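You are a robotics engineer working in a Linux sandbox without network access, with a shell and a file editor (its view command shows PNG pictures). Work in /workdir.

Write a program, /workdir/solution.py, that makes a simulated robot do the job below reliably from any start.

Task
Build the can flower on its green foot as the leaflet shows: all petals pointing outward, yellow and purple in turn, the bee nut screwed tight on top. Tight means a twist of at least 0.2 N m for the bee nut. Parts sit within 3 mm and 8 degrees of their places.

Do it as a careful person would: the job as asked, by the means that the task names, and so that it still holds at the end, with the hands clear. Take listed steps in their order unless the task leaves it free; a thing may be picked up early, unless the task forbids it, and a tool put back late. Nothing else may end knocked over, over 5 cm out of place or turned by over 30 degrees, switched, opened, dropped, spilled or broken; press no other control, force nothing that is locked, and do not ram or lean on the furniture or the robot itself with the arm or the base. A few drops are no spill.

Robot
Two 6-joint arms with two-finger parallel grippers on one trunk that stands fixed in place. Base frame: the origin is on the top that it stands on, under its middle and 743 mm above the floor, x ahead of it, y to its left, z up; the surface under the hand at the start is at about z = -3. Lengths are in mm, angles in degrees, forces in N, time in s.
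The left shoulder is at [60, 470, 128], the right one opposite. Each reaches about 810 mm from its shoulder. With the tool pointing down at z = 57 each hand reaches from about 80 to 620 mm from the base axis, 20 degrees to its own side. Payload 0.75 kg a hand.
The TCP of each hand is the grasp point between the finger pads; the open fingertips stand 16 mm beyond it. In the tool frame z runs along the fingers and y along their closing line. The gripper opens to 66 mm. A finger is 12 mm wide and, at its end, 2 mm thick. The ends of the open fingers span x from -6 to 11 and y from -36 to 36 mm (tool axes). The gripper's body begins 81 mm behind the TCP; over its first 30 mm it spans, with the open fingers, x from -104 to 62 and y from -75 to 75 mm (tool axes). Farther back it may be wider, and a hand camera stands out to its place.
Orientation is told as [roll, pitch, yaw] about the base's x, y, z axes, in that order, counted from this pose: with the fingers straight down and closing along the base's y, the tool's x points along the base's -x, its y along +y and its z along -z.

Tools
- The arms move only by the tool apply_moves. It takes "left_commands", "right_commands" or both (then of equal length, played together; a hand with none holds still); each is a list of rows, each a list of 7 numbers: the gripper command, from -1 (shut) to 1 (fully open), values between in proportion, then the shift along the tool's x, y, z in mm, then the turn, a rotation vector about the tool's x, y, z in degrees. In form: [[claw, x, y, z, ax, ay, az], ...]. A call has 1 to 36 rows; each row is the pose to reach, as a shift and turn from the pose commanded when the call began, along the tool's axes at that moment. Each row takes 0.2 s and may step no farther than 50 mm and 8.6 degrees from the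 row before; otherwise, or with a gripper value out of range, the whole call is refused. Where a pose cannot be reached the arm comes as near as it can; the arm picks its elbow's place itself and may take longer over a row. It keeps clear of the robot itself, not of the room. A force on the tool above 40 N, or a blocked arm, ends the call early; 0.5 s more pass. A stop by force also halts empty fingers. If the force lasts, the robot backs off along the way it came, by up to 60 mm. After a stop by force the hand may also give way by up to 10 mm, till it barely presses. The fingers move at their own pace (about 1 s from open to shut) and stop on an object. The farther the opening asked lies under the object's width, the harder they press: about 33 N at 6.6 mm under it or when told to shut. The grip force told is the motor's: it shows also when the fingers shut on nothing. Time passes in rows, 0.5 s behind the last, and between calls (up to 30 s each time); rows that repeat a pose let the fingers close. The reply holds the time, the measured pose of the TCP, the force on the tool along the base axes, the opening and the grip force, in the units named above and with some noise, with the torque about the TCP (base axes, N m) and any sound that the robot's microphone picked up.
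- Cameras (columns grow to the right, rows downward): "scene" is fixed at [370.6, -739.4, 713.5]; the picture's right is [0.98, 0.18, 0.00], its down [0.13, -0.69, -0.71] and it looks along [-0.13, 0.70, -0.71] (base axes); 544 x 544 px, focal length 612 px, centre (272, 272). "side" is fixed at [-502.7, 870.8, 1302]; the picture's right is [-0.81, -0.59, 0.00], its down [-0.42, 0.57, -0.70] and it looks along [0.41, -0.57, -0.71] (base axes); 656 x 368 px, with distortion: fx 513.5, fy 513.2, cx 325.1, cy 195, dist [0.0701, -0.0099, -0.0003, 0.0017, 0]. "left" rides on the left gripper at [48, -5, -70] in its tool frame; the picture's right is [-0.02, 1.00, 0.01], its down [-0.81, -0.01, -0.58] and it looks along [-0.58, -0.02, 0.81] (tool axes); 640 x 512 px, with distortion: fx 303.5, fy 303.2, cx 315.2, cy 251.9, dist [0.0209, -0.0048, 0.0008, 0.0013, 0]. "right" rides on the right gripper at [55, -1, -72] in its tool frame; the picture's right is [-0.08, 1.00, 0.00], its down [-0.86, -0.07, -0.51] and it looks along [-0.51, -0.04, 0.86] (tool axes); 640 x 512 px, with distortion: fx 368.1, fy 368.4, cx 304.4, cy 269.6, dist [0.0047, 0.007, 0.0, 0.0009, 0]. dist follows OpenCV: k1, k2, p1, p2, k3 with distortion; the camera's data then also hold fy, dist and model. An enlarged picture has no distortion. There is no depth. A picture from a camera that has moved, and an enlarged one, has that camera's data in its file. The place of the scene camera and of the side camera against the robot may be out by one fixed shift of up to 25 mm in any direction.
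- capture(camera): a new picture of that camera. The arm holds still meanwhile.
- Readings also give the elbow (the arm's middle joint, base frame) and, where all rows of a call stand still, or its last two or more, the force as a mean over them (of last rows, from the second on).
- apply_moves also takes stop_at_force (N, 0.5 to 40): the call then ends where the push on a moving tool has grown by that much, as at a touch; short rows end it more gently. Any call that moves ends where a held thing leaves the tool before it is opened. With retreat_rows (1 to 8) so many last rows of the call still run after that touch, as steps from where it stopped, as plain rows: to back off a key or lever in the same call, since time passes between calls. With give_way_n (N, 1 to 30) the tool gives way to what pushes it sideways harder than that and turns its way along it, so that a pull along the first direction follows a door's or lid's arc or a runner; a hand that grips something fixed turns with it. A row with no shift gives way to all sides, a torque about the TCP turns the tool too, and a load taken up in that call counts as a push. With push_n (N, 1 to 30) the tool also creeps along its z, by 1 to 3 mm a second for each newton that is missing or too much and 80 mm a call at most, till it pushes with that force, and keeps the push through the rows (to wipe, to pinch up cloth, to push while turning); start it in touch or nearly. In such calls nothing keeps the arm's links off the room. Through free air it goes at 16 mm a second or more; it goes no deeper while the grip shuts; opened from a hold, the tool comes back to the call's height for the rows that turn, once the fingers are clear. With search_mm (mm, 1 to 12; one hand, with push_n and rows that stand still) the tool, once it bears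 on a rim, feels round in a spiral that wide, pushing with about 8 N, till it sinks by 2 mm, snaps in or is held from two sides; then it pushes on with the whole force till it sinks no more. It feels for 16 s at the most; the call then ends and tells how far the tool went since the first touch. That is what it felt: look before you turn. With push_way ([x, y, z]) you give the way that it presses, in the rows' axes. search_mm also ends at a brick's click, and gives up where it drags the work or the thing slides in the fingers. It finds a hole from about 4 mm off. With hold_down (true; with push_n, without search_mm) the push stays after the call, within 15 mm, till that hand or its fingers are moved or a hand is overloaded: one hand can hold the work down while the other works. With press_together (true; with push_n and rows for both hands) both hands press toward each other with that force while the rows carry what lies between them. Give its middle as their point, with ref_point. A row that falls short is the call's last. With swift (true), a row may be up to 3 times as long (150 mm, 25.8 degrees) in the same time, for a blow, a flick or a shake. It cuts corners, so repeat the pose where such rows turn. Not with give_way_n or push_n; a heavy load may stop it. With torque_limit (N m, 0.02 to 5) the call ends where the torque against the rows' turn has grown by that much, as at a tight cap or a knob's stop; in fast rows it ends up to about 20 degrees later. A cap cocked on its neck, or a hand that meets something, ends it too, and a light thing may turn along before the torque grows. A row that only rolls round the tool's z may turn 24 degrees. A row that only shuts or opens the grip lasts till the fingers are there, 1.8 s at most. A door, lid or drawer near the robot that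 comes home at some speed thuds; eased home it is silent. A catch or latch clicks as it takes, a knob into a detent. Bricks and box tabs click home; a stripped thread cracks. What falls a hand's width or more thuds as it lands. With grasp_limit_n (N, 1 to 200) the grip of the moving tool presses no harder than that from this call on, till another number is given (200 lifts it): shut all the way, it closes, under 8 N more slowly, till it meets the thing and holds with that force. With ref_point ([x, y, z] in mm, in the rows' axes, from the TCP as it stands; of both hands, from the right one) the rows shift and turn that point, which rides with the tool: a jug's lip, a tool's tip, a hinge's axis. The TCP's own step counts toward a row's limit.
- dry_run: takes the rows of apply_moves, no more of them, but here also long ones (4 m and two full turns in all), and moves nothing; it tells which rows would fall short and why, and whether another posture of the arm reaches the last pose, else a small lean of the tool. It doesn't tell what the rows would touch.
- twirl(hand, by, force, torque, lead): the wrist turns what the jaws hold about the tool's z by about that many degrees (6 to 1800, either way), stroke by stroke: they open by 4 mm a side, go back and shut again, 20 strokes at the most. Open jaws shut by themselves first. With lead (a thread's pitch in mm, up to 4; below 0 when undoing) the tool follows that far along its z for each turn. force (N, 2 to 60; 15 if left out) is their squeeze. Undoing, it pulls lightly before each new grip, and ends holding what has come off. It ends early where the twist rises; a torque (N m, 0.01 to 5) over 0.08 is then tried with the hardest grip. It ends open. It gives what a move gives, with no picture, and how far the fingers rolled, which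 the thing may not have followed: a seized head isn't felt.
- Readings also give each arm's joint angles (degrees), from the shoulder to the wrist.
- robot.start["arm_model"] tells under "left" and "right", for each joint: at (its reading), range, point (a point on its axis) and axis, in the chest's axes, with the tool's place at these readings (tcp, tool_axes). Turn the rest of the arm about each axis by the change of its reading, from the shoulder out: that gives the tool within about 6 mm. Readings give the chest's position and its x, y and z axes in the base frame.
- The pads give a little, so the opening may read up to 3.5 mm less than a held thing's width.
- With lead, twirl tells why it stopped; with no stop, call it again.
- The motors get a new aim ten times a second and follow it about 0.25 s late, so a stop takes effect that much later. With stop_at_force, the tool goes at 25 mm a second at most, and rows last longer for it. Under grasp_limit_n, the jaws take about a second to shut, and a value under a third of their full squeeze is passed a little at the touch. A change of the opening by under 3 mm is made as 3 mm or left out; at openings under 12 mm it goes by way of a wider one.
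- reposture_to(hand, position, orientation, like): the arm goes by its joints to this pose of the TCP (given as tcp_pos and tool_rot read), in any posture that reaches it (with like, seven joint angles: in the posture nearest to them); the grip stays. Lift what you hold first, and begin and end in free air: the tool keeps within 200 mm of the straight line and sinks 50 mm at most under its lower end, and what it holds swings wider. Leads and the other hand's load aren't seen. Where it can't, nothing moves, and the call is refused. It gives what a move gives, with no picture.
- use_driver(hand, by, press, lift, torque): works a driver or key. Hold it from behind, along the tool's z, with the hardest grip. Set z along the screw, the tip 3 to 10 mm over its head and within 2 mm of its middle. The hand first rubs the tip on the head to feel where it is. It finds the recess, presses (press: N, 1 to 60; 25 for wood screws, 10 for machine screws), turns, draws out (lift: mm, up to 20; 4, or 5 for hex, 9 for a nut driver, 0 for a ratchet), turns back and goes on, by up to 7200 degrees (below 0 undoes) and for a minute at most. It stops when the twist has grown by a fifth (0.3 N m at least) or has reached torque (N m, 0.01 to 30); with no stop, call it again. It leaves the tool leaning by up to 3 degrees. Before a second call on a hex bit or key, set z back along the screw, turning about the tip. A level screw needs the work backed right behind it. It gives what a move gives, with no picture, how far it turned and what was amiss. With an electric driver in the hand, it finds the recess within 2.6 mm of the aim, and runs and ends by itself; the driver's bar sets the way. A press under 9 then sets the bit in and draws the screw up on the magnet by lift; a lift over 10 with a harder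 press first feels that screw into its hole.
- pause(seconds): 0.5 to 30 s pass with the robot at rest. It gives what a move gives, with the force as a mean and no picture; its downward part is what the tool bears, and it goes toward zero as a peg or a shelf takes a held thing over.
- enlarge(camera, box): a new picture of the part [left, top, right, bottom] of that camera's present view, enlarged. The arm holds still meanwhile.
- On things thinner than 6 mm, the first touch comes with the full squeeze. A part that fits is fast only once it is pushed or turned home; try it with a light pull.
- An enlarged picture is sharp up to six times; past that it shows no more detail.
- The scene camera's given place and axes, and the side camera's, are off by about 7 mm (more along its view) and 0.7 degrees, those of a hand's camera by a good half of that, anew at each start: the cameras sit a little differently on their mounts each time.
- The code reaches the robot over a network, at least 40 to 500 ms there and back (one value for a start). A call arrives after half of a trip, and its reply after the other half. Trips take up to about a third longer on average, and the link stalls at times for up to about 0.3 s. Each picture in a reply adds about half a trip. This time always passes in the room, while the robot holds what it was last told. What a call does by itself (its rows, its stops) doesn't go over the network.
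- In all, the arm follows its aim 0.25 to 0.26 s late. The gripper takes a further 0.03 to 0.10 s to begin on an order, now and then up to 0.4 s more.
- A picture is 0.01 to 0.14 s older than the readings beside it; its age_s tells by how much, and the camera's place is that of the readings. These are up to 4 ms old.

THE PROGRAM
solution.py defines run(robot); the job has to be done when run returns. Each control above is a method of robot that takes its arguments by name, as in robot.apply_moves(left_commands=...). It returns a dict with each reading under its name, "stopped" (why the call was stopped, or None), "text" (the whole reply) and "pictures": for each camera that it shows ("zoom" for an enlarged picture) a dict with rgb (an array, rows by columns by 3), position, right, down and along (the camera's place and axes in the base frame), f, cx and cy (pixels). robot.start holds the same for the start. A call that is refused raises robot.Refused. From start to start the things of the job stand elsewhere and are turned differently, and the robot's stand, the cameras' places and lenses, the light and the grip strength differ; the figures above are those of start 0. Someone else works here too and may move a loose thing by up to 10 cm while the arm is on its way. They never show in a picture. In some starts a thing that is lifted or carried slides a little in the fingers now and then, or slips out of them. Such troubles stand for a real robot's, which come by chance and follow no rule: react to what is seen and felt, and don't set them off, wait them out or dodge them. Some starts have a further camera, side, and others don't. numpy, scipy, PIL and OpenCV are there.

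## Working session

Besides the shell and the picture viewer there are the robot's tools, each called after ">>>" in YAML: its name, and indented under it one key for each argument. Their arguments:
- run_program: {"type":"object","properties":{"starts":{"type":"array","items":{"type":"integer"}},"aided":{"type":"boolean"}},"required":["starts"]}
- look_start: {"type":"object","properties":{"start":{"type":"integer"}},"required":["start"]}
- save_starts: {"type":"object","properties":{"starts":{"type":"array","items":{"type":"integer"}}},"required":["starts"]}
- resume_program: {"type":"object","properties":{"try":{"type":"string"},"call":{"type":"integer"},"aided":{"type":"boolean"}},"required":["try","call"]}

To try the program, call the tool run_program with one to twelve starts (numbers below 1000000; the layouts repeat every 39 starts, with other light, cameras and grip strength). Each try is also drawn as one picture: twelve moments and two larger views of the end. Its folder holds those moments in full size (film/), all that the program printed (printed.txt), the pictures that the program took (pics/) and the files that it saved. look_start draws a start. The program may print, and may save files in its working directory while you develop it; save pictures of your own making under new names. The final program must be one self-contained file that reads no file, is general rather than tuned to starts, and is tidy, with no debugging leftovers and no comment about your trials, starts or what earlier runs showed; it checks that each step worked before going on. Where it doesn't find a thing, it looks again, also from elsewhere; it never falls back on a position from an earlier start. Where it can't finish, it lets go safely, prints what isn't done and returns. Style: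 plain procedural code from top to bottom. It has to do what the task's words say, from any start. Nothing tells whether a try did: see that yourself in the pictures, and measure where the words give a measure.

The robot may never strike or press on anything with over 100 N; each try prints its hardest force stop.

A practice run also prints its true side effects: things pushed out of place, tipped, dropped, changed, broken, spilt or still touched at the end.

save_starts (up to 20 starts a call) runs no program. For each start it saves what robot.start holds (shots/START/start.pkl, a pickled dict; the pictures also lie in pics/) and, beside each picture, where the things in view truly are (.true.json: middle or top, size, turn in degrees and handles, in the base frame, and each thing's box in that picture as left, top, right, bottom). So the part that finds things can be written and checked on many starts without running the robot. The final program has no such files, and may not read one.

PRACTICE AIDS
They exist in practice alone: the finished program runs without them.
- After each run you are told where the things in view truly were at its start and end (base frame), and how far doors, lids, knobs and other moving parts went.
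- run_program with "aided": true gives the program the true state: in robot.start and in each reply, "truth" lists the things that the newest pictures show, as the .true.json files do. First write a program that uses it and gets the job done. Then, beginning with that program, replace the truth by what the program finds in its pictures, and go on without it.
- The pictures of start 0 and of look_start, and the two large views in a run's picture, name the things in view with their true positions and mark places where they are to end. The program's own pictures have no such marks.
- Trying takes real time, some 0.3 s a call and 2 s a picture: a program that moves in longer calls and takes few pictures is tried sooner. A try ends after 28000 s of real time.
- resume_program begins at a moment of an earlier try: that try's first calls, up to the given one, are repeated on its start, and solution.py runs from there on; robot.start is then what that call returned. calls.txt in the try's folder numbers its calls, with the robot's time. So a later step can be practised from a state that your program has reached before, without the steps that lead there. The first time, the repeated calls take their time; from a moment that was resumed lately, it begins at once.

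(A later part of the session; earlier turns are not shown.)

```bash
cd /workdir && wc -l src/*.py && cat dev/use.sh dev/build.sh
```

```text
   107 src/00_head.py
   264 src/10_arm.py
   151 src/20_shapes.py
   136 src/30_space.py
   152 src/40_pictures.py
   243 src/50_fitting.py
    63 src/55_map.py
   268 src/60_survey.py
   237 src/65_looking.py
   303 src/70_planning.py
   297 src/80_handling.py
   176 src/85_nut.py
   179 src/90_job.py
  2576 total
#!/bin/bash
cd /workdir && dev/build.sh && cat main.py dev/hooks.py dev/$1.py > solution.py && python3 -m py_compile solution.py
#!/bin/bash
cd /workdir && cat src/*.py > main.py && python3 -m py_compile main.py
```

```bash
cd /workdir && cat src/00_head.py src/10_arm.py src/20_shapes.py src/30_space.py
```

```text
"""Builds the can flower with two arms and their hand cameras.

Lengths are in mm and angles in degrees. Poses are 4 x 4 matrices, in the base frame unless told otherwise.
"""
import itertools

import cv2
import numpy as np
from numpy.linalg import inv, norm
from scipy.optimize import linear_sum_assignment
from scipy.spatial import ConvexHull, cKDTree
from scipy.spatial.transform import Rotation

HANDS = ("left", "right")
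UP = np.array([0.0, 0.0, 1.0])

LINK = {}    # the robot and its latest readings
ARMS = {}    # for each hand: its command, friction and calibration
WORLD = {}   # what has been seen on the table
SHAPES = {}  # the models of the parts, at their present size


class Setback(Exception):
    """A step did not work; it may be tried again."""


def attempt(step, *arguments):
    """Takes a step, and tells of a setback in it. Pictures that make no sense count as one."""
    try:
        step(*arguments)
    except (Setback, ValueError, IndexError, cv2.error) as setback:
        print(f"Setback: {setback}.")


# ---------------------------------------------------------------- geometry

def rot(vector):
    return Rotation.from_rotvec(np.radians(vector)).as_matrix()


def rot_vector(matrix):
    return np.degrees(Rotation.from_matrix(matrix).as_rotvec())


def frame(matrix=None, place=(0, 0, 0)):
    pose = np.eye(4)
    if matrix is not None:
        pose[:3, :3] = matrix
    pose[:3, 3] = place
    return pose


def shift(x=0.0, y=0.0, z=0.0):
    return frame(None, (x, y, z))


def turn(axis, angle):
    """A turn about "x", "y" or "z"."""
    i, j = {"x": (1, 2), "y": (2, 0), "z": (0, 1)}[axis]
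    pose = np.eye(4)
    pose[i, i] = pose[j, j] = np.cos(np.radians(angle))
    pose[j, i] = np.sin(np.radians(angle))
    pose[i, j] = -pose[j, i]
    return pose


def nudge(six):
    return frame(rot(six[3:6]), six[:3])


def six_of(pose):
    return np.r_[pose[:3, 3], rot_vector(pose[:3, :3])]


def moved(pose, points):
    return np.asarray(points) @ pose[:3, :3].T + pose[:3, 3]


def unit(vector):
    return vector / (norm(vector, axis=-1, keepdims=True) + 1e-12)


def wrap(angle, period=360.0):
    return (angle + period / 2) % period - period / 2


def bearing(vector):
    return np.degrees(np.arctan2(vector[1], vector[0]))


def angle_between(a, b):
    return np.degrees(np.arctan2(norm(np.cross(a, b)), np.dot(a, b)))


def aligned(pose, axis):
    """The pose turned the shortest way about its origin till its z runs along the axis."""
    swing = unit(np.cross(pose[:3, 2], axis)) * angle_between(pose[:3, 2], axis)
    return frame(rot(swing) @ pose[:3, :3], pose[:3, 3])


def straight(start, end, step=12.0, swing=6.0):
    """Poses along the straight way from start (left out) to end."""
    way, twist = end[:3, 3] - start[:3, 3], rot_vector(start[:3, :3].T @ end[:3, :3])
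    count = max(1, int(np.ceil(max(norm(way) / step, norm(twist) / swing))))
    return [frame(start[:3, :3] @ rot(twist * t), start[:3, 3] + way * t) for t in np.arange(1, count + 1) / count]


# ---------------------------------------------------------------- the arms

JOINTS = [0, 1, 3, 4, 5, 6]
UPPER_ARM, FOREARM, HAND_LENGTH = np.array([59.55, 0.0, 300.0]), 300.0, 199.75
LOWEST = np.array([-165.0, -95.0, 26.0, -165.0, 14.0, -170.0])
HIGHEST = np.array([165.0, 66.0, 170.0, 165.0, 121.0, 170.0])
FULL_GAP = 66.0

# The joints stick and slip. For each: its shortest step, and the scatter of its stops.
LEAST_STEP = np.array([0.20, 0.25, 0.40, 0.30, 0.30, 0.30])
SCATTER = np.array([0.07, 0.10, 0.16, 0.11, 0.12, 0.13])
# By how much the joints' sag and friction differ from posture to posture.
WANDER = np.array([0.05, 0.15, 0.15, 0.10, 0.10, 0.10, 0.03, 0.10, 0.08, 0.05, 0.05, 0.05])
STIFFNESS = np.array([0.65, 3.9, 3.4, 1.15, 0.55, 0.15])  # N m for each degree
SHOULDER = np.eye(6)[1]


def set_up_arms(robot):
    LINK.update(robot=robot, last=robot.start)
    for hand in HANDS:
        model = robot.start["arm_model"][hand]
        side = np.sign(model["axis"][0][2])
        ARMS[hand] = dict(
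            shoulder=np.add(model["point"][1], np.round(robot.start["chest position"])),
            signs=np.array([side, 1, 1, side, 1, side]), offsets=np.zeros(6), gap=FULL_GAP, load=None,
            friction=np.zeros(12), shake=0.0, casts=[], finger_score=0.0)
        forget_command(hand)
        mount = inv(read_pose(hand)) @ camera_frame(robot.start["pictures"][hand])
        ARMS[hand].update(told_mount=mount, sighted_mount=mount, mount=mount, lens=lens_of(robot.start["pictures"][hand]))


def forget_command(hand):
    """Takes the commanded pose, which the robot does not tell, to lie somewhere near the one that is read."""
    ARMS[hand].update(command=read_pose(hand), doubt=np.diag(np.r_[5, 5, 7, 0.6, 0.6, 0.4, WANDER] ** 2))


def read_pose(hand):
    turned = Rotation.from_euler("xyz", LINK["last"][hand + "_tool_rot"], degrees=True).as_matrix()
    return frame(turned, LINK["last"][hand + "_tcp_pos"]) @ turn("y", 180)


def camera_frame(picture):
    axes = np.array([picture["right"], picture["down"], picture["along"]]).T
    return frame(Rotation.from_matrix(axes).as_matrix(), picture["position"])


def lens_of(picture):
    return dict(focal=picture["f"], centre=np.array([picture["cx"], picture["cy"]]) - 0.5,
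                size=np.array(np.shape(picture["rgb"])[1::-1]))


def other(hand):
    return HANDS[1 - HANDS.index(hand)]


def forward(hand, joints):
    q = joints * ARMS[hand]["signs"]
    elbow = shift(*ARMS[hand]["shoulder"]) @ turn("z", q[0]) @ turn("y", q[1]) @ shift(*UPPER_ARM)
    wrist = elbow @ turn("y", q[2]) @ shift(z=FOREARM) @ turn("z", q[3]) @ turn("y", q[4])
    return wrist @ turn("z", q[5]) @ shift(z=HAND_LENGTH)


def inverse(hand, poses):
    """The joint angles, elbow up, for one pose or for a stack of them."""
    poses = np.asarray(poses)
    x, y, z = np.moveaxis(poses[..., :3, 3] - HAND_LENGTH * poses[..., :3, 2] - ARMS[hand]["shoulder"], -1, 0)
    upper, crook = norm(UPPER_ARM), np.arctan2(UPPER_ARM[0], UPPER_ARM[2])
    bend = np.arccos(np.clip((x * x + y * y + z * z - upper ** 2 - FOREARM ** 2) / (2 * upper * FOREARM), -1, 1))
    waist = np.arctan2(y, x)
    lean = np.arctan2(np.hypot(x, y), z) - np.arctan2(FOREARM * np.sin(bend), upper + FOREARM * np.cos(bend))
    forearm = Rotation.from_euler("ZY", np.stack([waist, lean + bend], -1)).as_matrix()
    rest = np.swapaxes(forearm, -1, -2) @ poses[..., :3, :3]
    joints = [waist, lean - crook, bend + crook, np.arctan2(rest[..., 1, 2], rest[..., 0, 2]),
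              np.arccos(np.clip(rest[..., 2, 2], -1, 1)), np.arctan2(rest[..., 2, 1], -rest[..., 2, 0])]
    return np.degrees(np.stack(joints, -1)) * ARMS[hand]["signs"]


def joints_for(hand, poses):
    """The joint readings at which the tool truly has these poses."""
    return wrap(inverse(hand, poses) - ARMS[hand]["offsets"])


def pose_at(hand, joints):
    return forward(hand, joints + ARMS[hand]["offsets"])


def joint_room(joints):
    return np.minimum(joints - LOWEST, HIGHEST - joints).min(-1)


def jacobian(hand, joints):
    back = inv(forward(hand, joints))
    return np.stack([six_of(back @ forward(hand, joints + step)) * 100 for step in np.eye(6) / 100], 1)


def read_joints(hand):
    """The joint readings, made finer by the reading of the tool's pose."""
    joints = np.array(LINK["last"][hand + "_joint angles"])[JOINTS]
    slope = jacobian(hand, joints)
    rest = six_of(inv(forward(hand, joints)) @ read_pose(hand))
    return joints + np.linalg.solve(slope.T @ slope + np.eye(6), slope.T @ rest)


def tool_pose(hand):
    return pose_at(hand, read_joints(hand))


def finger_gap(hand):
    return LINK["last"][hand + "_finger_gap"]


def coming_gap(hand):
    """The opening that the fingers have, or take with the next move."""
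    return finger_gap(hand) if ARMS[hand]["load"] else ARMS[hand]["gap"]


def call(name, **arguments):
    try:
        reply = getattr(LINK["robot"], name)(**arguments)
    except LINK["robot"].Refused as refusal:
        raise Setback(f"{name} was refused: {refusal}") from None
    if "left_tcp_pos" in reply:
        LINK["last"] = reply
    return reply


def send(hand, poses, last_gap=None, **options):
    """Plays commanded poses as rows, and keeps track of where the command stands."""
    arm = ARMS[hand]
    gaps = [arm["gap"]] * (len(poses) - 1) + [arm["gap"] if last_gap is None else last_gap]
    for first in range(0, len(poses), 36):
        batch, back = list(zip(poses, gaps))[first:first + 36], inv(arm["command"])
        rows = [np.r_[2 * gap / FULL_GAP - 1, six_of(back @ pose)].tolist() for pose, gap in batch]
        reply = call("apply_moves", **{hand + "_commands": rows}, **options)
        arm["command"], arm["gap"] = batch[-1]
        if reply["stopped"] or "out of reach" in reply["text"]:
            forget_command(hand)
            raise Setback(reply["stopped"] or "the arm fell short")


def order_for(hand, joints, way):
    """What to command for the joints to stop at these readings, each sliding the given way or left slack."""
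    lean, crook, twist, bend = np.radians(joints[1:5])
    load = 0.15 * np.cos(lean) + 0.75 * np.sin(lean) + np.sin(lean + crook) * (0.45 + 0.15 * np.cos(bend)) \
        + 0.15 * np.cos(lean + crook) * np.sin(bend) * np.cos(twist)
    sag, drag = ARMS[hand]["friction"].reshape(2, 6) + [[0, 1.17 * load, 0.45, 0, 0, 0],
                                                        [0.1, 0.2 + 0.67 * abs(load), 0.4, 0.18, 0.2, 0.16]]
    return joints - sag + drag * way


def follow(hand, path, rest=1, free=True, **options):
    """Leads the joints along a path. The move is free if it is to touch nothing at its end."""
    arm, start = ARMS[hand], read_joints(hand)
    kept = np.r_[np.ones(6), np.full(12, np.exp(-norm(path[-1] - start) / 150 - 0.01))]
    arm["friction"] = arm["friction"] * kept[6:]
    arm["doubt"] = arm["doubt"] * np.outer(kept, kept) + np.diag(np.r_[np.zeros(6), WANDER] ** 2 * (1 - kept ** 2))
    reach, swing = (140.0, 24.0) if options.get("swift") else (48.0, 8.3)
    stretch, poses, shake = np.zeros(6), [arm["command"]], arm["shake"]
    for joints, step in zip(path, np.diff([start, *path], axis=0)):
        stretch = np.where(step * stretch < 0, 0, stretch) + step
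        pose = forward(hand, order_for(hand, joints, np.clip(stretch / 0.1, -1, 1)))
        shake = 0.6 * shake + 0.025 * norm((pose - poses[-1])[:3, 3])
        poses += straight(poses[-1], pose, reach, swing)
    arm["shake"] = shake
    send(hand, poses[1:] + poses[-1:] * rest, **options)
    if free and rest:
        slide = read_joints(hand) - path[-1] + stretch
        learn_friction(hand, np.where(np.abs(stretch) >= LEAST_STEP, np.sign(stretch), np.sign(slide) * (np.abs(slide) > 0.2)))


def learn_friction(hand, way):
    """Learns from where the sliding joints stopped how the command truly stands, and how they sag and drag."""
    arm, joints = ARMS[hand], read_joints(hand)
    orders = inverse(hand, [nudge(step) @ arm["command"] for step in np.eye(7, 6) / 100])
    slopes = np.c_[100 * wrap(orders[:6] - orders[6]).T, np.eye(6), -np.diag(way)] * np.abs(way)[:, None]
    miss = wrap(order_for(hand, joints, way) - orders[6]) * np.abs(way)
    shaking = np.diag(np.r_[np.full(3, 0.7 + arm["shake"]), np.zeros(15)] ** 2)
    expected = slopes @ (arm["doubt"] + shaking) @ slopes.T + np.diag(SCATTER ** 2)
    gain = arm["doubt"] @ slopes.T @ inv(expected)
    change = gain @ miss / max(1.0, np.sqrt(miss @ inv(expected) @ miss) / 6)
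    arm.update(command=nudge(change[:6]) @ arm["command"], friction=arm["friction"] + change[6:],
               doubt=arm["doubt"] - gain @ expected @ gain.T)


def glide(hand, goal, step=12.0, rest=1, free=True):
    """Moves the tool in a straight line."""
    path = joints_for(hand, straight(tool_pose(hand), goal, step))
    if joint_room(path).min() < -3 or np.abs(np.diff([read_joints(hand), *path], axis=0)).max() > 45:
        raise Setback("the way is out of reach")
    follow(hand, path, rest, free)


def step_joints(hand, change, free=True):
    """Moves some joints and leaves the others stuck. Too short a step takes a run-up."""
    start = read_joints(hand)
    run_up = start - 1.3 * LEAST_STEP * np.sign(change) * (np.abs(change) < LEAST_STEP)
    count = int(np.clip(np.abs(start + change - run_up).max() / 0.45, 1, 5))
    path = [run_up] * (2 if np.any(run_up != start) else 0)
    follow(hand, path + list(np.linspace(run_up, start + change, count + 1)[1:]), free=free)


def sinking_way(hand, joints, point):
    """How a point that rides with the tool moves for one degree of the shoulder."""
    return moved(pose_at(hand, joints + SHOULDER / 2), point) - moved(pose_at(hand, joints - SHOULDER / 2), point)


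def poised(hand, goal, point, rise):
    """The tool pose from which the shoulder alone lowers a point by so much to where the goal puts it."""
    joints = joints_for(hand, goal)
    return pose_at(hand, joints + SHOULDER * rise / sinking_way(hand, joints, point)[2])


def miss_of(hand, goal, point):
    """How far a point that rides with the tool lies from where the goal puts it."""
    return moved(tool_pose(hand), point) - moved(goal, point)


def aiming_errors(hand, joints, goal, point, across):
    """The errors across the shoulder's way, in height and in turn, as shares of what will do."""
    pose, way = pose_at(hand, joints), sinking_way(hand, joints, point)
    miss = moved(pose, point) - moved(goal, point)
    return np.r_[(miss - way * miss[2] / way[2])[:2] / across, miss[2] / 2.2, six_of(inv(goal) @ pose)[3:] / 2.0]


def settle(hand, goal, point, across):
    """Brings a point that rides with the tool to where the goal puts it, by as few joints as will do."""
    subsets = [np.array(subset) for subset in itertools.product((0, 1), repeat=6) if any(subset)]
    for number in itertools.count():
        joints = read_joints(hand)
        errors = aiming_errors(hand, joints, goal, point, across)
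        if max(norm(errors[:2]), abs(errors[2]), norm(errors[3:])) < 1 + 0.2 * max(number - 4, 0):
            return
        if number > 10:
            raise Setback("the arm does not settle")
        slopes = np.stack([aiming_errors(hand, joints + step, goal, point, across) - errors for step in np.eye(6) / 10], 1) * 10
        changes = [-np.linalg.solve(slopes.T @ slopes * np.outer(subset, subset) + 0.01 * np.eye(6), errors @ slopes * subset)
                   for subset in subsets]
        costs = [norm(errors + slopes @ change) ** 2 + norm(slopes * SCATTER * subset) ** 2
                 + 0.25 * np.sum(subset * (np.abs(change) < LEAST_STEP)) for subset, change in zip(subsets, changes)]
        step_joints(hand, changes[np.argmin(costs)] * subsets[np.argmin(costs)])


def dip(hand, goal, point, free=True):
    """Lowers a point that rides with the tool to the goal's height by the shoulder. Tells how far it stays short."""
    rate = sinking_way(hand, read_joints(hand), point)[2]
    step_joints(hand, SHOULDER * -miss_of(hand, goal, point)[2] / rate, free)
< truncated lines 354-394 >
...count) + 0.5) / count, np.subtract(b, a)))


def edge_samples(points, ways, first, second, sharp):
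    columns = [np.broadcast_to(column, points.shape) for column in (points, ways, first, second)]
    return np.c_[np.hstack(columns), np.full(len(points), float(sharp))]


def turned_piece(profile, sharp=(), painted=True):
    """A round piece, from (radius, height) pairs that run up its outside and then inward."""
    profile = np.array(profile, float)
    normals = unit(np.diff(profile, axis=0)[:, ::-1] * [1, -1])
    edges, skin = [], []
    for i in range(1, len(profile) - 1):
        count = int(np.clip(5 * profile[i, 0], 20, 110))
        hollow = np.linalg.det(normals[i - 1:i + 1]) < -0.5
        edges.append(edge_samples(circle(*profile[i], count), circle(1, 0, count, 90), circle(*normals[i - 1], count),
                                  circle(*normals[i], count), -1 if hollow else i in sharp))
    for low, high, normal in zip(profile, profile[1:], normals):
        for radius, height in between(low, high, 3.0):
            count = int(2 * radius) + 3
            skin.append(np.c_[circle(radius, height, count), circle(*normal, count)])
        if high[1] - low[1] > 1.4:
            for spot in between(low, high, max(1.1, norm(high - low) / 45)):
                edges.append(edge_samples(circle(*spot, 48), circle(*unit(high - low), 48), circle(*normal, 48, -3.75),
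                                          circle(*normal, 48, 3.75), False))
    corners = np.vstack([circle(radius, height, 14) for radius, height in profile])
    return dict(edges=np.vstack(edges), skin=np.vstack(skin), corners=corners, painted=painted)


def blade_piece(pose, length, widths):
    side = np.c_[np.linspace(0, length, len(widths)), widths, np.zeros(len(widths))]
    rim = moved(pose, np.vstack([side, side[-2::-1] * [1, -1, 1]]))
    edges = [edge_samples(between(a, b, 1.6), unit(b - a), pose[:3, 2], -pose[:3, 2], True)
             for a, b in zip(rim, rim[1:])]
    face = np.vstack([np.linspace(spot, spot * [1, -1, 1], int(spot[1] / 1.6) + 1) for spot in side])
    skin = np.c_[moved(pose, face), np.tile(pose[:3, 2], (len(face), 1))]
    return dict(edges=np.vstack(edges), skin=skin, corners=np.vstack([rim, rim - 0.3 * pose[:3, 2]]), painted=True)


def tab_piece():
    quarters = np.array([[1, 1, 1], [-1, 1, 1], [-1, -1, 1], [1, -1, 1]])
    top, knee, tip = quarters * [4, 1.5, 0], quarters * [4, 1.5, -7.7], quarters * [2.8, 0.3, -9.7]
    walls, slopes = circle(1, 0, 4, 90), circle(0.86, -0.51, 4, 90)
    edges, skin = [], []
    for i in range(4):
        j = (i + 1) % 4
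        for a, b, first, second in ((top[j], knee[j], walls[i], walls[j]), (knee[j], tip[j], slopes[i], slopes[j]),
                                    (knee[i], knee[j], walls[i], slopes[i]), (tip[i], tip[j], slopes[i], -UP)):
            edges.append(edge_samples(between(a, b, 1.1), unit(b - a), first, second, False))
        skin.append(np.c_[np.vstack([between(top[i], knee[i], 3), tip[i]]), np.tile(walls[i], (4, 1))])
    return dict(edges=np.vstack(edges), skin=np.vstack(skin), corners=np.vstack([top, knee, tip]), painted=False)


def plate_piece(radius):
    piece = turned_piece([(4.5, 0), (radius - 0.6, 0), (radius, 0.55), (radius, 9.4), (radius - 0.6, 10), (10, 10)])
    for angle in range(0, 360, 60):
        slot = moved(turn("z", angle) @ shift(radius - 8, 0, 10),
                     [[-4.23, -1.73, 0], [4.23, -1.73, 0], [4.23, 1.73, 0], [-4.23, 1.73, 0]])
        sides = [edge_samples(between(a, b, 1.2), unit(b - a), UP, UP, True) for a, b in zip(slot, slot[[1, 2, 3, 0]])]
        piece["edges"] = np.vstack([piece["edges"], *sides])
    return piece


def bead_piece(radius, height, foot, crown):
    """A bored piece. Foot and crown give the rounding of an end: its ring's radius and depth, and its height."""
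    profile = [(3.45, 2), (3.45, 1.05), (4.5, 0), (foot[0], foot[1]), (radius, foot[2]), (radius, height - crown[2]),
               (crown[0], height - crown[1]), (4.5, height), (3.45, height - 1.05), (3.45, height - 2)]
    return turned_piece(profile, sharp=(1, 2, 3, 6, 7, 8))


def design():
    """The pieces of each kind of part at full size."""
    knob = turned_piece([(0, 0), (5.55, 0), (5.88, 0.4), (5.88, 9.5), (5.55, 10), (0, 10)], sharp=(4,))
    leaf = shift(6.8, 0, 1.65) @ turn("y", -10.1)
    hub = turned_piece([(10.5, 10), (10, 10), (10, 21), (9, 22), (4.45, 22), (3.45, 20.95), (3.45, 20)], (3, 4, 5))
    figure = turned_piece([(0, 12.5), (10, 14), (11.5, 18), (11.5, 26), (0, 27)], painted=False)
    return {
        "foot": [turned_piece([(49, 0), (49.75, 0.55), (49.75, 10.8), (49.15, 11.9), (11, 18.4), (0, 18.4)]),
                 turned_piece([(3.5, 18.4), (2.92, 18.4), (2.92, 151), (1.9, 152.6), (0, 152.6)], painted=False)],
        "tip": [turned_piece([(2.92, -12), (2.92, -1.6), (1.9, 0), (0, 0)], sharp=(2,))],
        "bead": [bead_piece(9, 22, (8.1, 0.9, 3), (8.1, 0.9, 3))],
        "spacer": [bead_piece(10, 14, (9.4, 0.6, 2), (9.4, 0.6, 2))],
        "dome": [bead_piece(14, 12, (13.2, 0, 0.8), (12, 0.95, 3.4))],
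        "leaves": [dict(bead_piece(7.95, 12, (7.6, 0.3, 0.9), (7.6, 0.3, 0.9)), painted=False),
                   blade_piece(leaf, 54, LEAF_BLADE), blade_piece(turn("z", 180) @ leaf, 54, LEAF_BLADE)],
        "large disc": [plate_piece(42), hub],
        "small disc": [plate_piece(36), hub],
        "large petal": [knob, tab_piece(), blade_piece(BLADE_ROOT, BLADE_LENGTH["large petal"], LARGE_BLADE)],
        "small petal": [knob, tab_piece(), blade_piece(BLADE_ROOT, BLADE_LENGTH["small petal"], SMALL_BLADE)],
        "bee": [turned_piece([(3, 0), (12.3, 0), (12.85, 1), (12.85, 10.9), (12.55, 12), (0, 12)], sharp=(1, 4)),
                dict(figure, edges=np.zeros((0, 13)))]}


def planes_of(corners):
    return np.unique(ConvexHull(corners).equations.round(4), axis=0)


def build_shapes(scale):
    WORLD["scale"] = scale
    for kind, pieces in design().items():
        corners = [piece["corners"] * scale for piece in pieces]
        hull = np.vstack(corners)
        shape = dict(corners=corners, planes=[planes_of(points) for points in corners], height=hull[:, 2].max(),
                     middle=(hull.min(0) + hull.max(0)) / 2, hull=hull[ConvexHull(hull).vertices])
        shape["radius"] = norm(hull - shape["middle"], axis=1).max()
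        for name in ("edges", "skin"):
            shape[name] = np.vstack([piece[name] for piece in pieces])
            shape[name][:, :3] *= scale
            shape[name + " piece"] = np.repeat(range(len(pieces)), [len(piece[name]) for piece in pieces])
        shape["painted"] = np.array([piece["painted"] for piece in pieces])[shape["skin piece"]]
        shape["period"] = 360 if "petal" in kind else 60 if "disc" in kind else 180 if kind == "leaves" else 0
        shape["rests"] = {name: shift(z=-moved(pose, hull)[:, 2].min()) @ pose for name, pose in leanings(kind).items()}
        SHAPES[kind] = shape


def leanings(kind):
    """The ways in which a part can lie on the table."""
    upright, over = np.eye(4), turn("x", 180)
    if "petal" in kind:
        nod, rise, flop = (22.6, 17.8, 5.1) if kind == "large petal" else (26.2, 16.7, 1.9)
        return {"upright": turn("y", nod), "on its tab": upright, "over": turn("y", -flop) @ over,
                "left side": turn("y", -rise) @ turn("x", -90), "right side": turn("y", -rise) @ turn("x", 90)}
    if "disc" in kind:
        return {"upright": upright, "over": turn("x", 160 if kind == "large disc" else 156)}
    lying = {"bead": ["side"], "spacer": ["side"], "dome": ["side", "over"], "bee": ["side"], "leaves": ["over"]}
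    return {"upright": upright, **{name: over if name == "over" else turn("x", 90) for name in lying.get(kind, [])}}


# ---------------------------------------------------------------- free space

FINGERTIP = np.array([3.6, 0.0, 16.5])
PARKED = np.array([-8.0, -28.0, 104.0, 0.0, 95.0, 0.0])


def finger_section(back):
    """Half the width, the inner face's setback and the thickness of a finger, this far behind its tip."""
    return min(5.1 + 0.35 * back, 29), 0.07 * back, min(2 + 0.42 * back, 24)


def hand_balls(hand, gap):
    """Balls (x, y, z, radius) that fill the hand, in its tool frame."""
    balls = []
    for back, side in itertools.product((1.2, 4, 7.5, 12.5, 19.5, 28.5, 40, 56, 76), (-1, 1)):
        half, setback, thickness = finger_section(back)
        for x in np.linspace(-1, 1, 3) * (half - thickness / 2):
            balls.append([FINGERTIP[0] + x, side * (gap / 2 + setback + thickness / 2), FINGERTIP[2] - back,
                          thickness / 2 + 0.03 * back])
    balls += [[x, y, -93, 21] for x in (-16, 12) for y in np.linspace(-62, 62, 6)]
    balls += [[*ARMS[hand]["mount"][:3, 3] - [0, 0, 9], 19], [35, 0, -102, 22], [-90, 0, -117, 44], [-52, 0, -120, 30]]
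    return np.array(balls + [[-8, 0, z, 42] for z in (-128, -165, -200)])


def load_balls(kind, grasp):
    """Balls on a part that is held with this grasp, in the tool frame."""
    skin = SHAPES[kind]["skin"][:, :3]
    _, sparse = np.unique(np.round(skin / 9), axis=0, return_index=True)
    return np.c_[moved(inv(grasp), skin[sparse]), np.full(len(sparse), 5.0)]


def arm_balls(hand, poses, gap, extra=None):
    """The middles (pose, ball, 3) and the radii of the balls that fill the hand and the forearm."""
    balls = hand_balls(hand, gap) if extra is None else np.vstack([hand_balls(hand, gap), extra])
    middles = np.einsum("kij,nj->kni", poses[:, :3, :3], balls[:, :3]) + poses[:, None, :3, 3]
    joints = inverse(hand, poses) * ARMS[hand]["signs"]
    elbow = Rotation.from_euler("ZY", joints[:, :2], degrees=True).apply(UPPER_ARM) + ARMS[hand]["shoulder"]
    wrist = poses[:, :3, 3] - HAND_LENGTH * poses[:, :3, 2]
    forearm = wrist[:, None] + np.linspace(0.2, 1, 5)[:, None] * (elbow - wrist)[:, None]
    return np.hstack([middles, forearm]), np.r_[balls[:, 3], np.full(5, 42.0)]


def robot_cloud():
    """Points on the robot's post and on the bases of its arms."""
    rings = [circle(55 if z < 95 else 28, z, 32) for z in range(5, 600, 12)]
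    for hand in HANDS:
        under = ARMS[hand]["shoulder"] * [1, 1, 0]
        rings += [circle(80 if z < 90 else 62, z, 44) + under for z in range(5, 175, 12)]
    return np.vstack(rings)


def arm_cloud(hand):
    """Points on a hand and its forearm, as they stand."""
    middles, radii = arm_balls(hand, tool_pose(hand)[None], finger_gap(hand))
    globe = np.vstack([circle(np.sqrt(1 - z * z), z, 10) for z in np.linspace(-0.9, 0.9, 6)])
    return (middles[0, :, None] + radii[:, None, None] * globe).reshape(-1, 3)


def offering_hands():
    """The hand, if any, that holds a part up for the other one to take."""
    return [hand for hand in HANDS if ARMS[hand]["load"] and ARMS[hand]["load"]["state"] == "loose"]


def part_cloud(part):
    return moved(part["pose"], SHAPES[part["kind"]]["skin"][:, :3])


def parts_that_are(*states, kind=None):
    return [part for part in WORLD["parts"] if part["state"] in states and kind in (None, part["kind"])]


def obstacles(left_out=None, added=()):
    """A search tree of points on all that stands on the table, with a part left out or more points added."""
    clouds = [part_cloud(part) for part in parts_that_are("loose", "built") if part is not left_out]
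    return cKDTree(np.vstack([WORLD["fixed"], *clouds, *map(arm_cloud, offering_hands()), *added]), balanced_tree=False)


def ball_room(middles, radii, tree, far):
    """How far each ball is from the table and the obstacles, counted no farther than far."""
    room = np.minimum(middles[..., 2] - WORLD["table"] - radii, far)
    for group in (radii < 8, (radii >= 8) & (radii < 25), radii >= 25):
        distances = tree.query(middles[:, group], distance_upper_bound=radii[group].max() + far)[0]
        room[:, group] = np.minimum(room[:, group], distances - radii[group])
    return room


def clearances(hand, poses, tree):
    """For each tool pose, the least distance from the arm and its load to the table and the obstacles."""
    load = ARMS[hand]["load"]
    extra = load_balls(load["kind"], load["grasp"]) if load else None
    return ball_room(*arm_balls(hand, np.asarray(poses), coming_gap(hand), extra), tree, 24.0).min(1)


def ease(hand, poses, gap, tree):
    """For each tool pose, the room that the arm has, as a share of what it needs for close work."""
    middles, radii = arm_balls(hand, np.asarray(poses), gap)
    return (ball_room(middles, radii, tree, 12.0) / np.minimum(1.2 + 0.35 * radii, 6)).min(1)


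def route_room(hand, stops, tree):
    """How much more room a route has than it needs; it needs less near its ends."""
    path = [stops[0]]
    for a, b in zip(stops, stops[1:]):
        path += list(np.linspace(a, b, 2 + int(np.abs((b - a) * [1, 1, 1, 0.5, 0.5, 0.3]).max() / 1.8))[1:])
    poses = np.array([pose_at(hand, joints) for joints in path])
    room = clearances(hand, poses, tree)
    needs = [min(room[end], 8) - 3 + 0.15 * norm(poses[:, :3, 3] - poses[end, :3, 3], axis=1) for end in (0, -1)]
    return (room - np.minimum(np.minimum(*needs), 18)).min()


def raised(joints, rise, fold=0):
    return np.clip(joints + [0, -rise - fold, fold, 0, 0, 0], LOWEST, HIGHEST) if rise or fold else joints


def travel(hand, goal, rest=2):
    """Swings the arm to these joint readings, over or round what is in the way."""
    if goal is not PARKED and not offering_hands() and np.abs(read_joints(other(hand)) - PARKED)[:3].max() > 8:
        travel(other(hand), PARKED, rest=0)
    start, tree = read_joints(hand), obstacles(added=[arm_cloud(other(hand))])
    routes = [[start, goal]] + [[start, raised((start + goal) / 2, rise), goal] for rise in (4, 9, 15)]
    backed = [[joints_for(hand, pose_at(hand, end) @ shift(z=-back)) for end in (start, goal)] for back in (35, 80)]
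    routes += [[start, first, raised((first + last) / 2, rise), last, goal] for first, last in backed for rise in (0, 9)
               if joint_room(np.array([first, last])).min() > 0 and np.abs([first - start, last - goal]).max() < 40]
    rises = sorted(itertools.product((0, 6, 13, 22), (0, 6, 13, 22), (0, 25)), key=sum)[1:]
    routes += [[start, raised(start, up, fold), raised(goal, down, fold), goal] for up, down, fold in rises]
    routes += [[start, raised(start, up), raised(start, 24, 25), raised(goal, 24, 25), raised(goal, down), goal]
               for up, down in itertools.product((8, 20), repeat=2)]
    route = next((route for route in routes if route_room(hand, route, tree) >= 0), None)
    if route is None:
        route = max(routes, key=lambda route: route_room(hand, route, tree))
        if route_room(hand, route, tree) < -8:
            raise Setback("there is no free way")
    path = [joints for a, b in zip(route, route[1:]) if a is not b for joints in swing_path(hand, a, b)]
    follow(hand, path, rest, swift=True)
```

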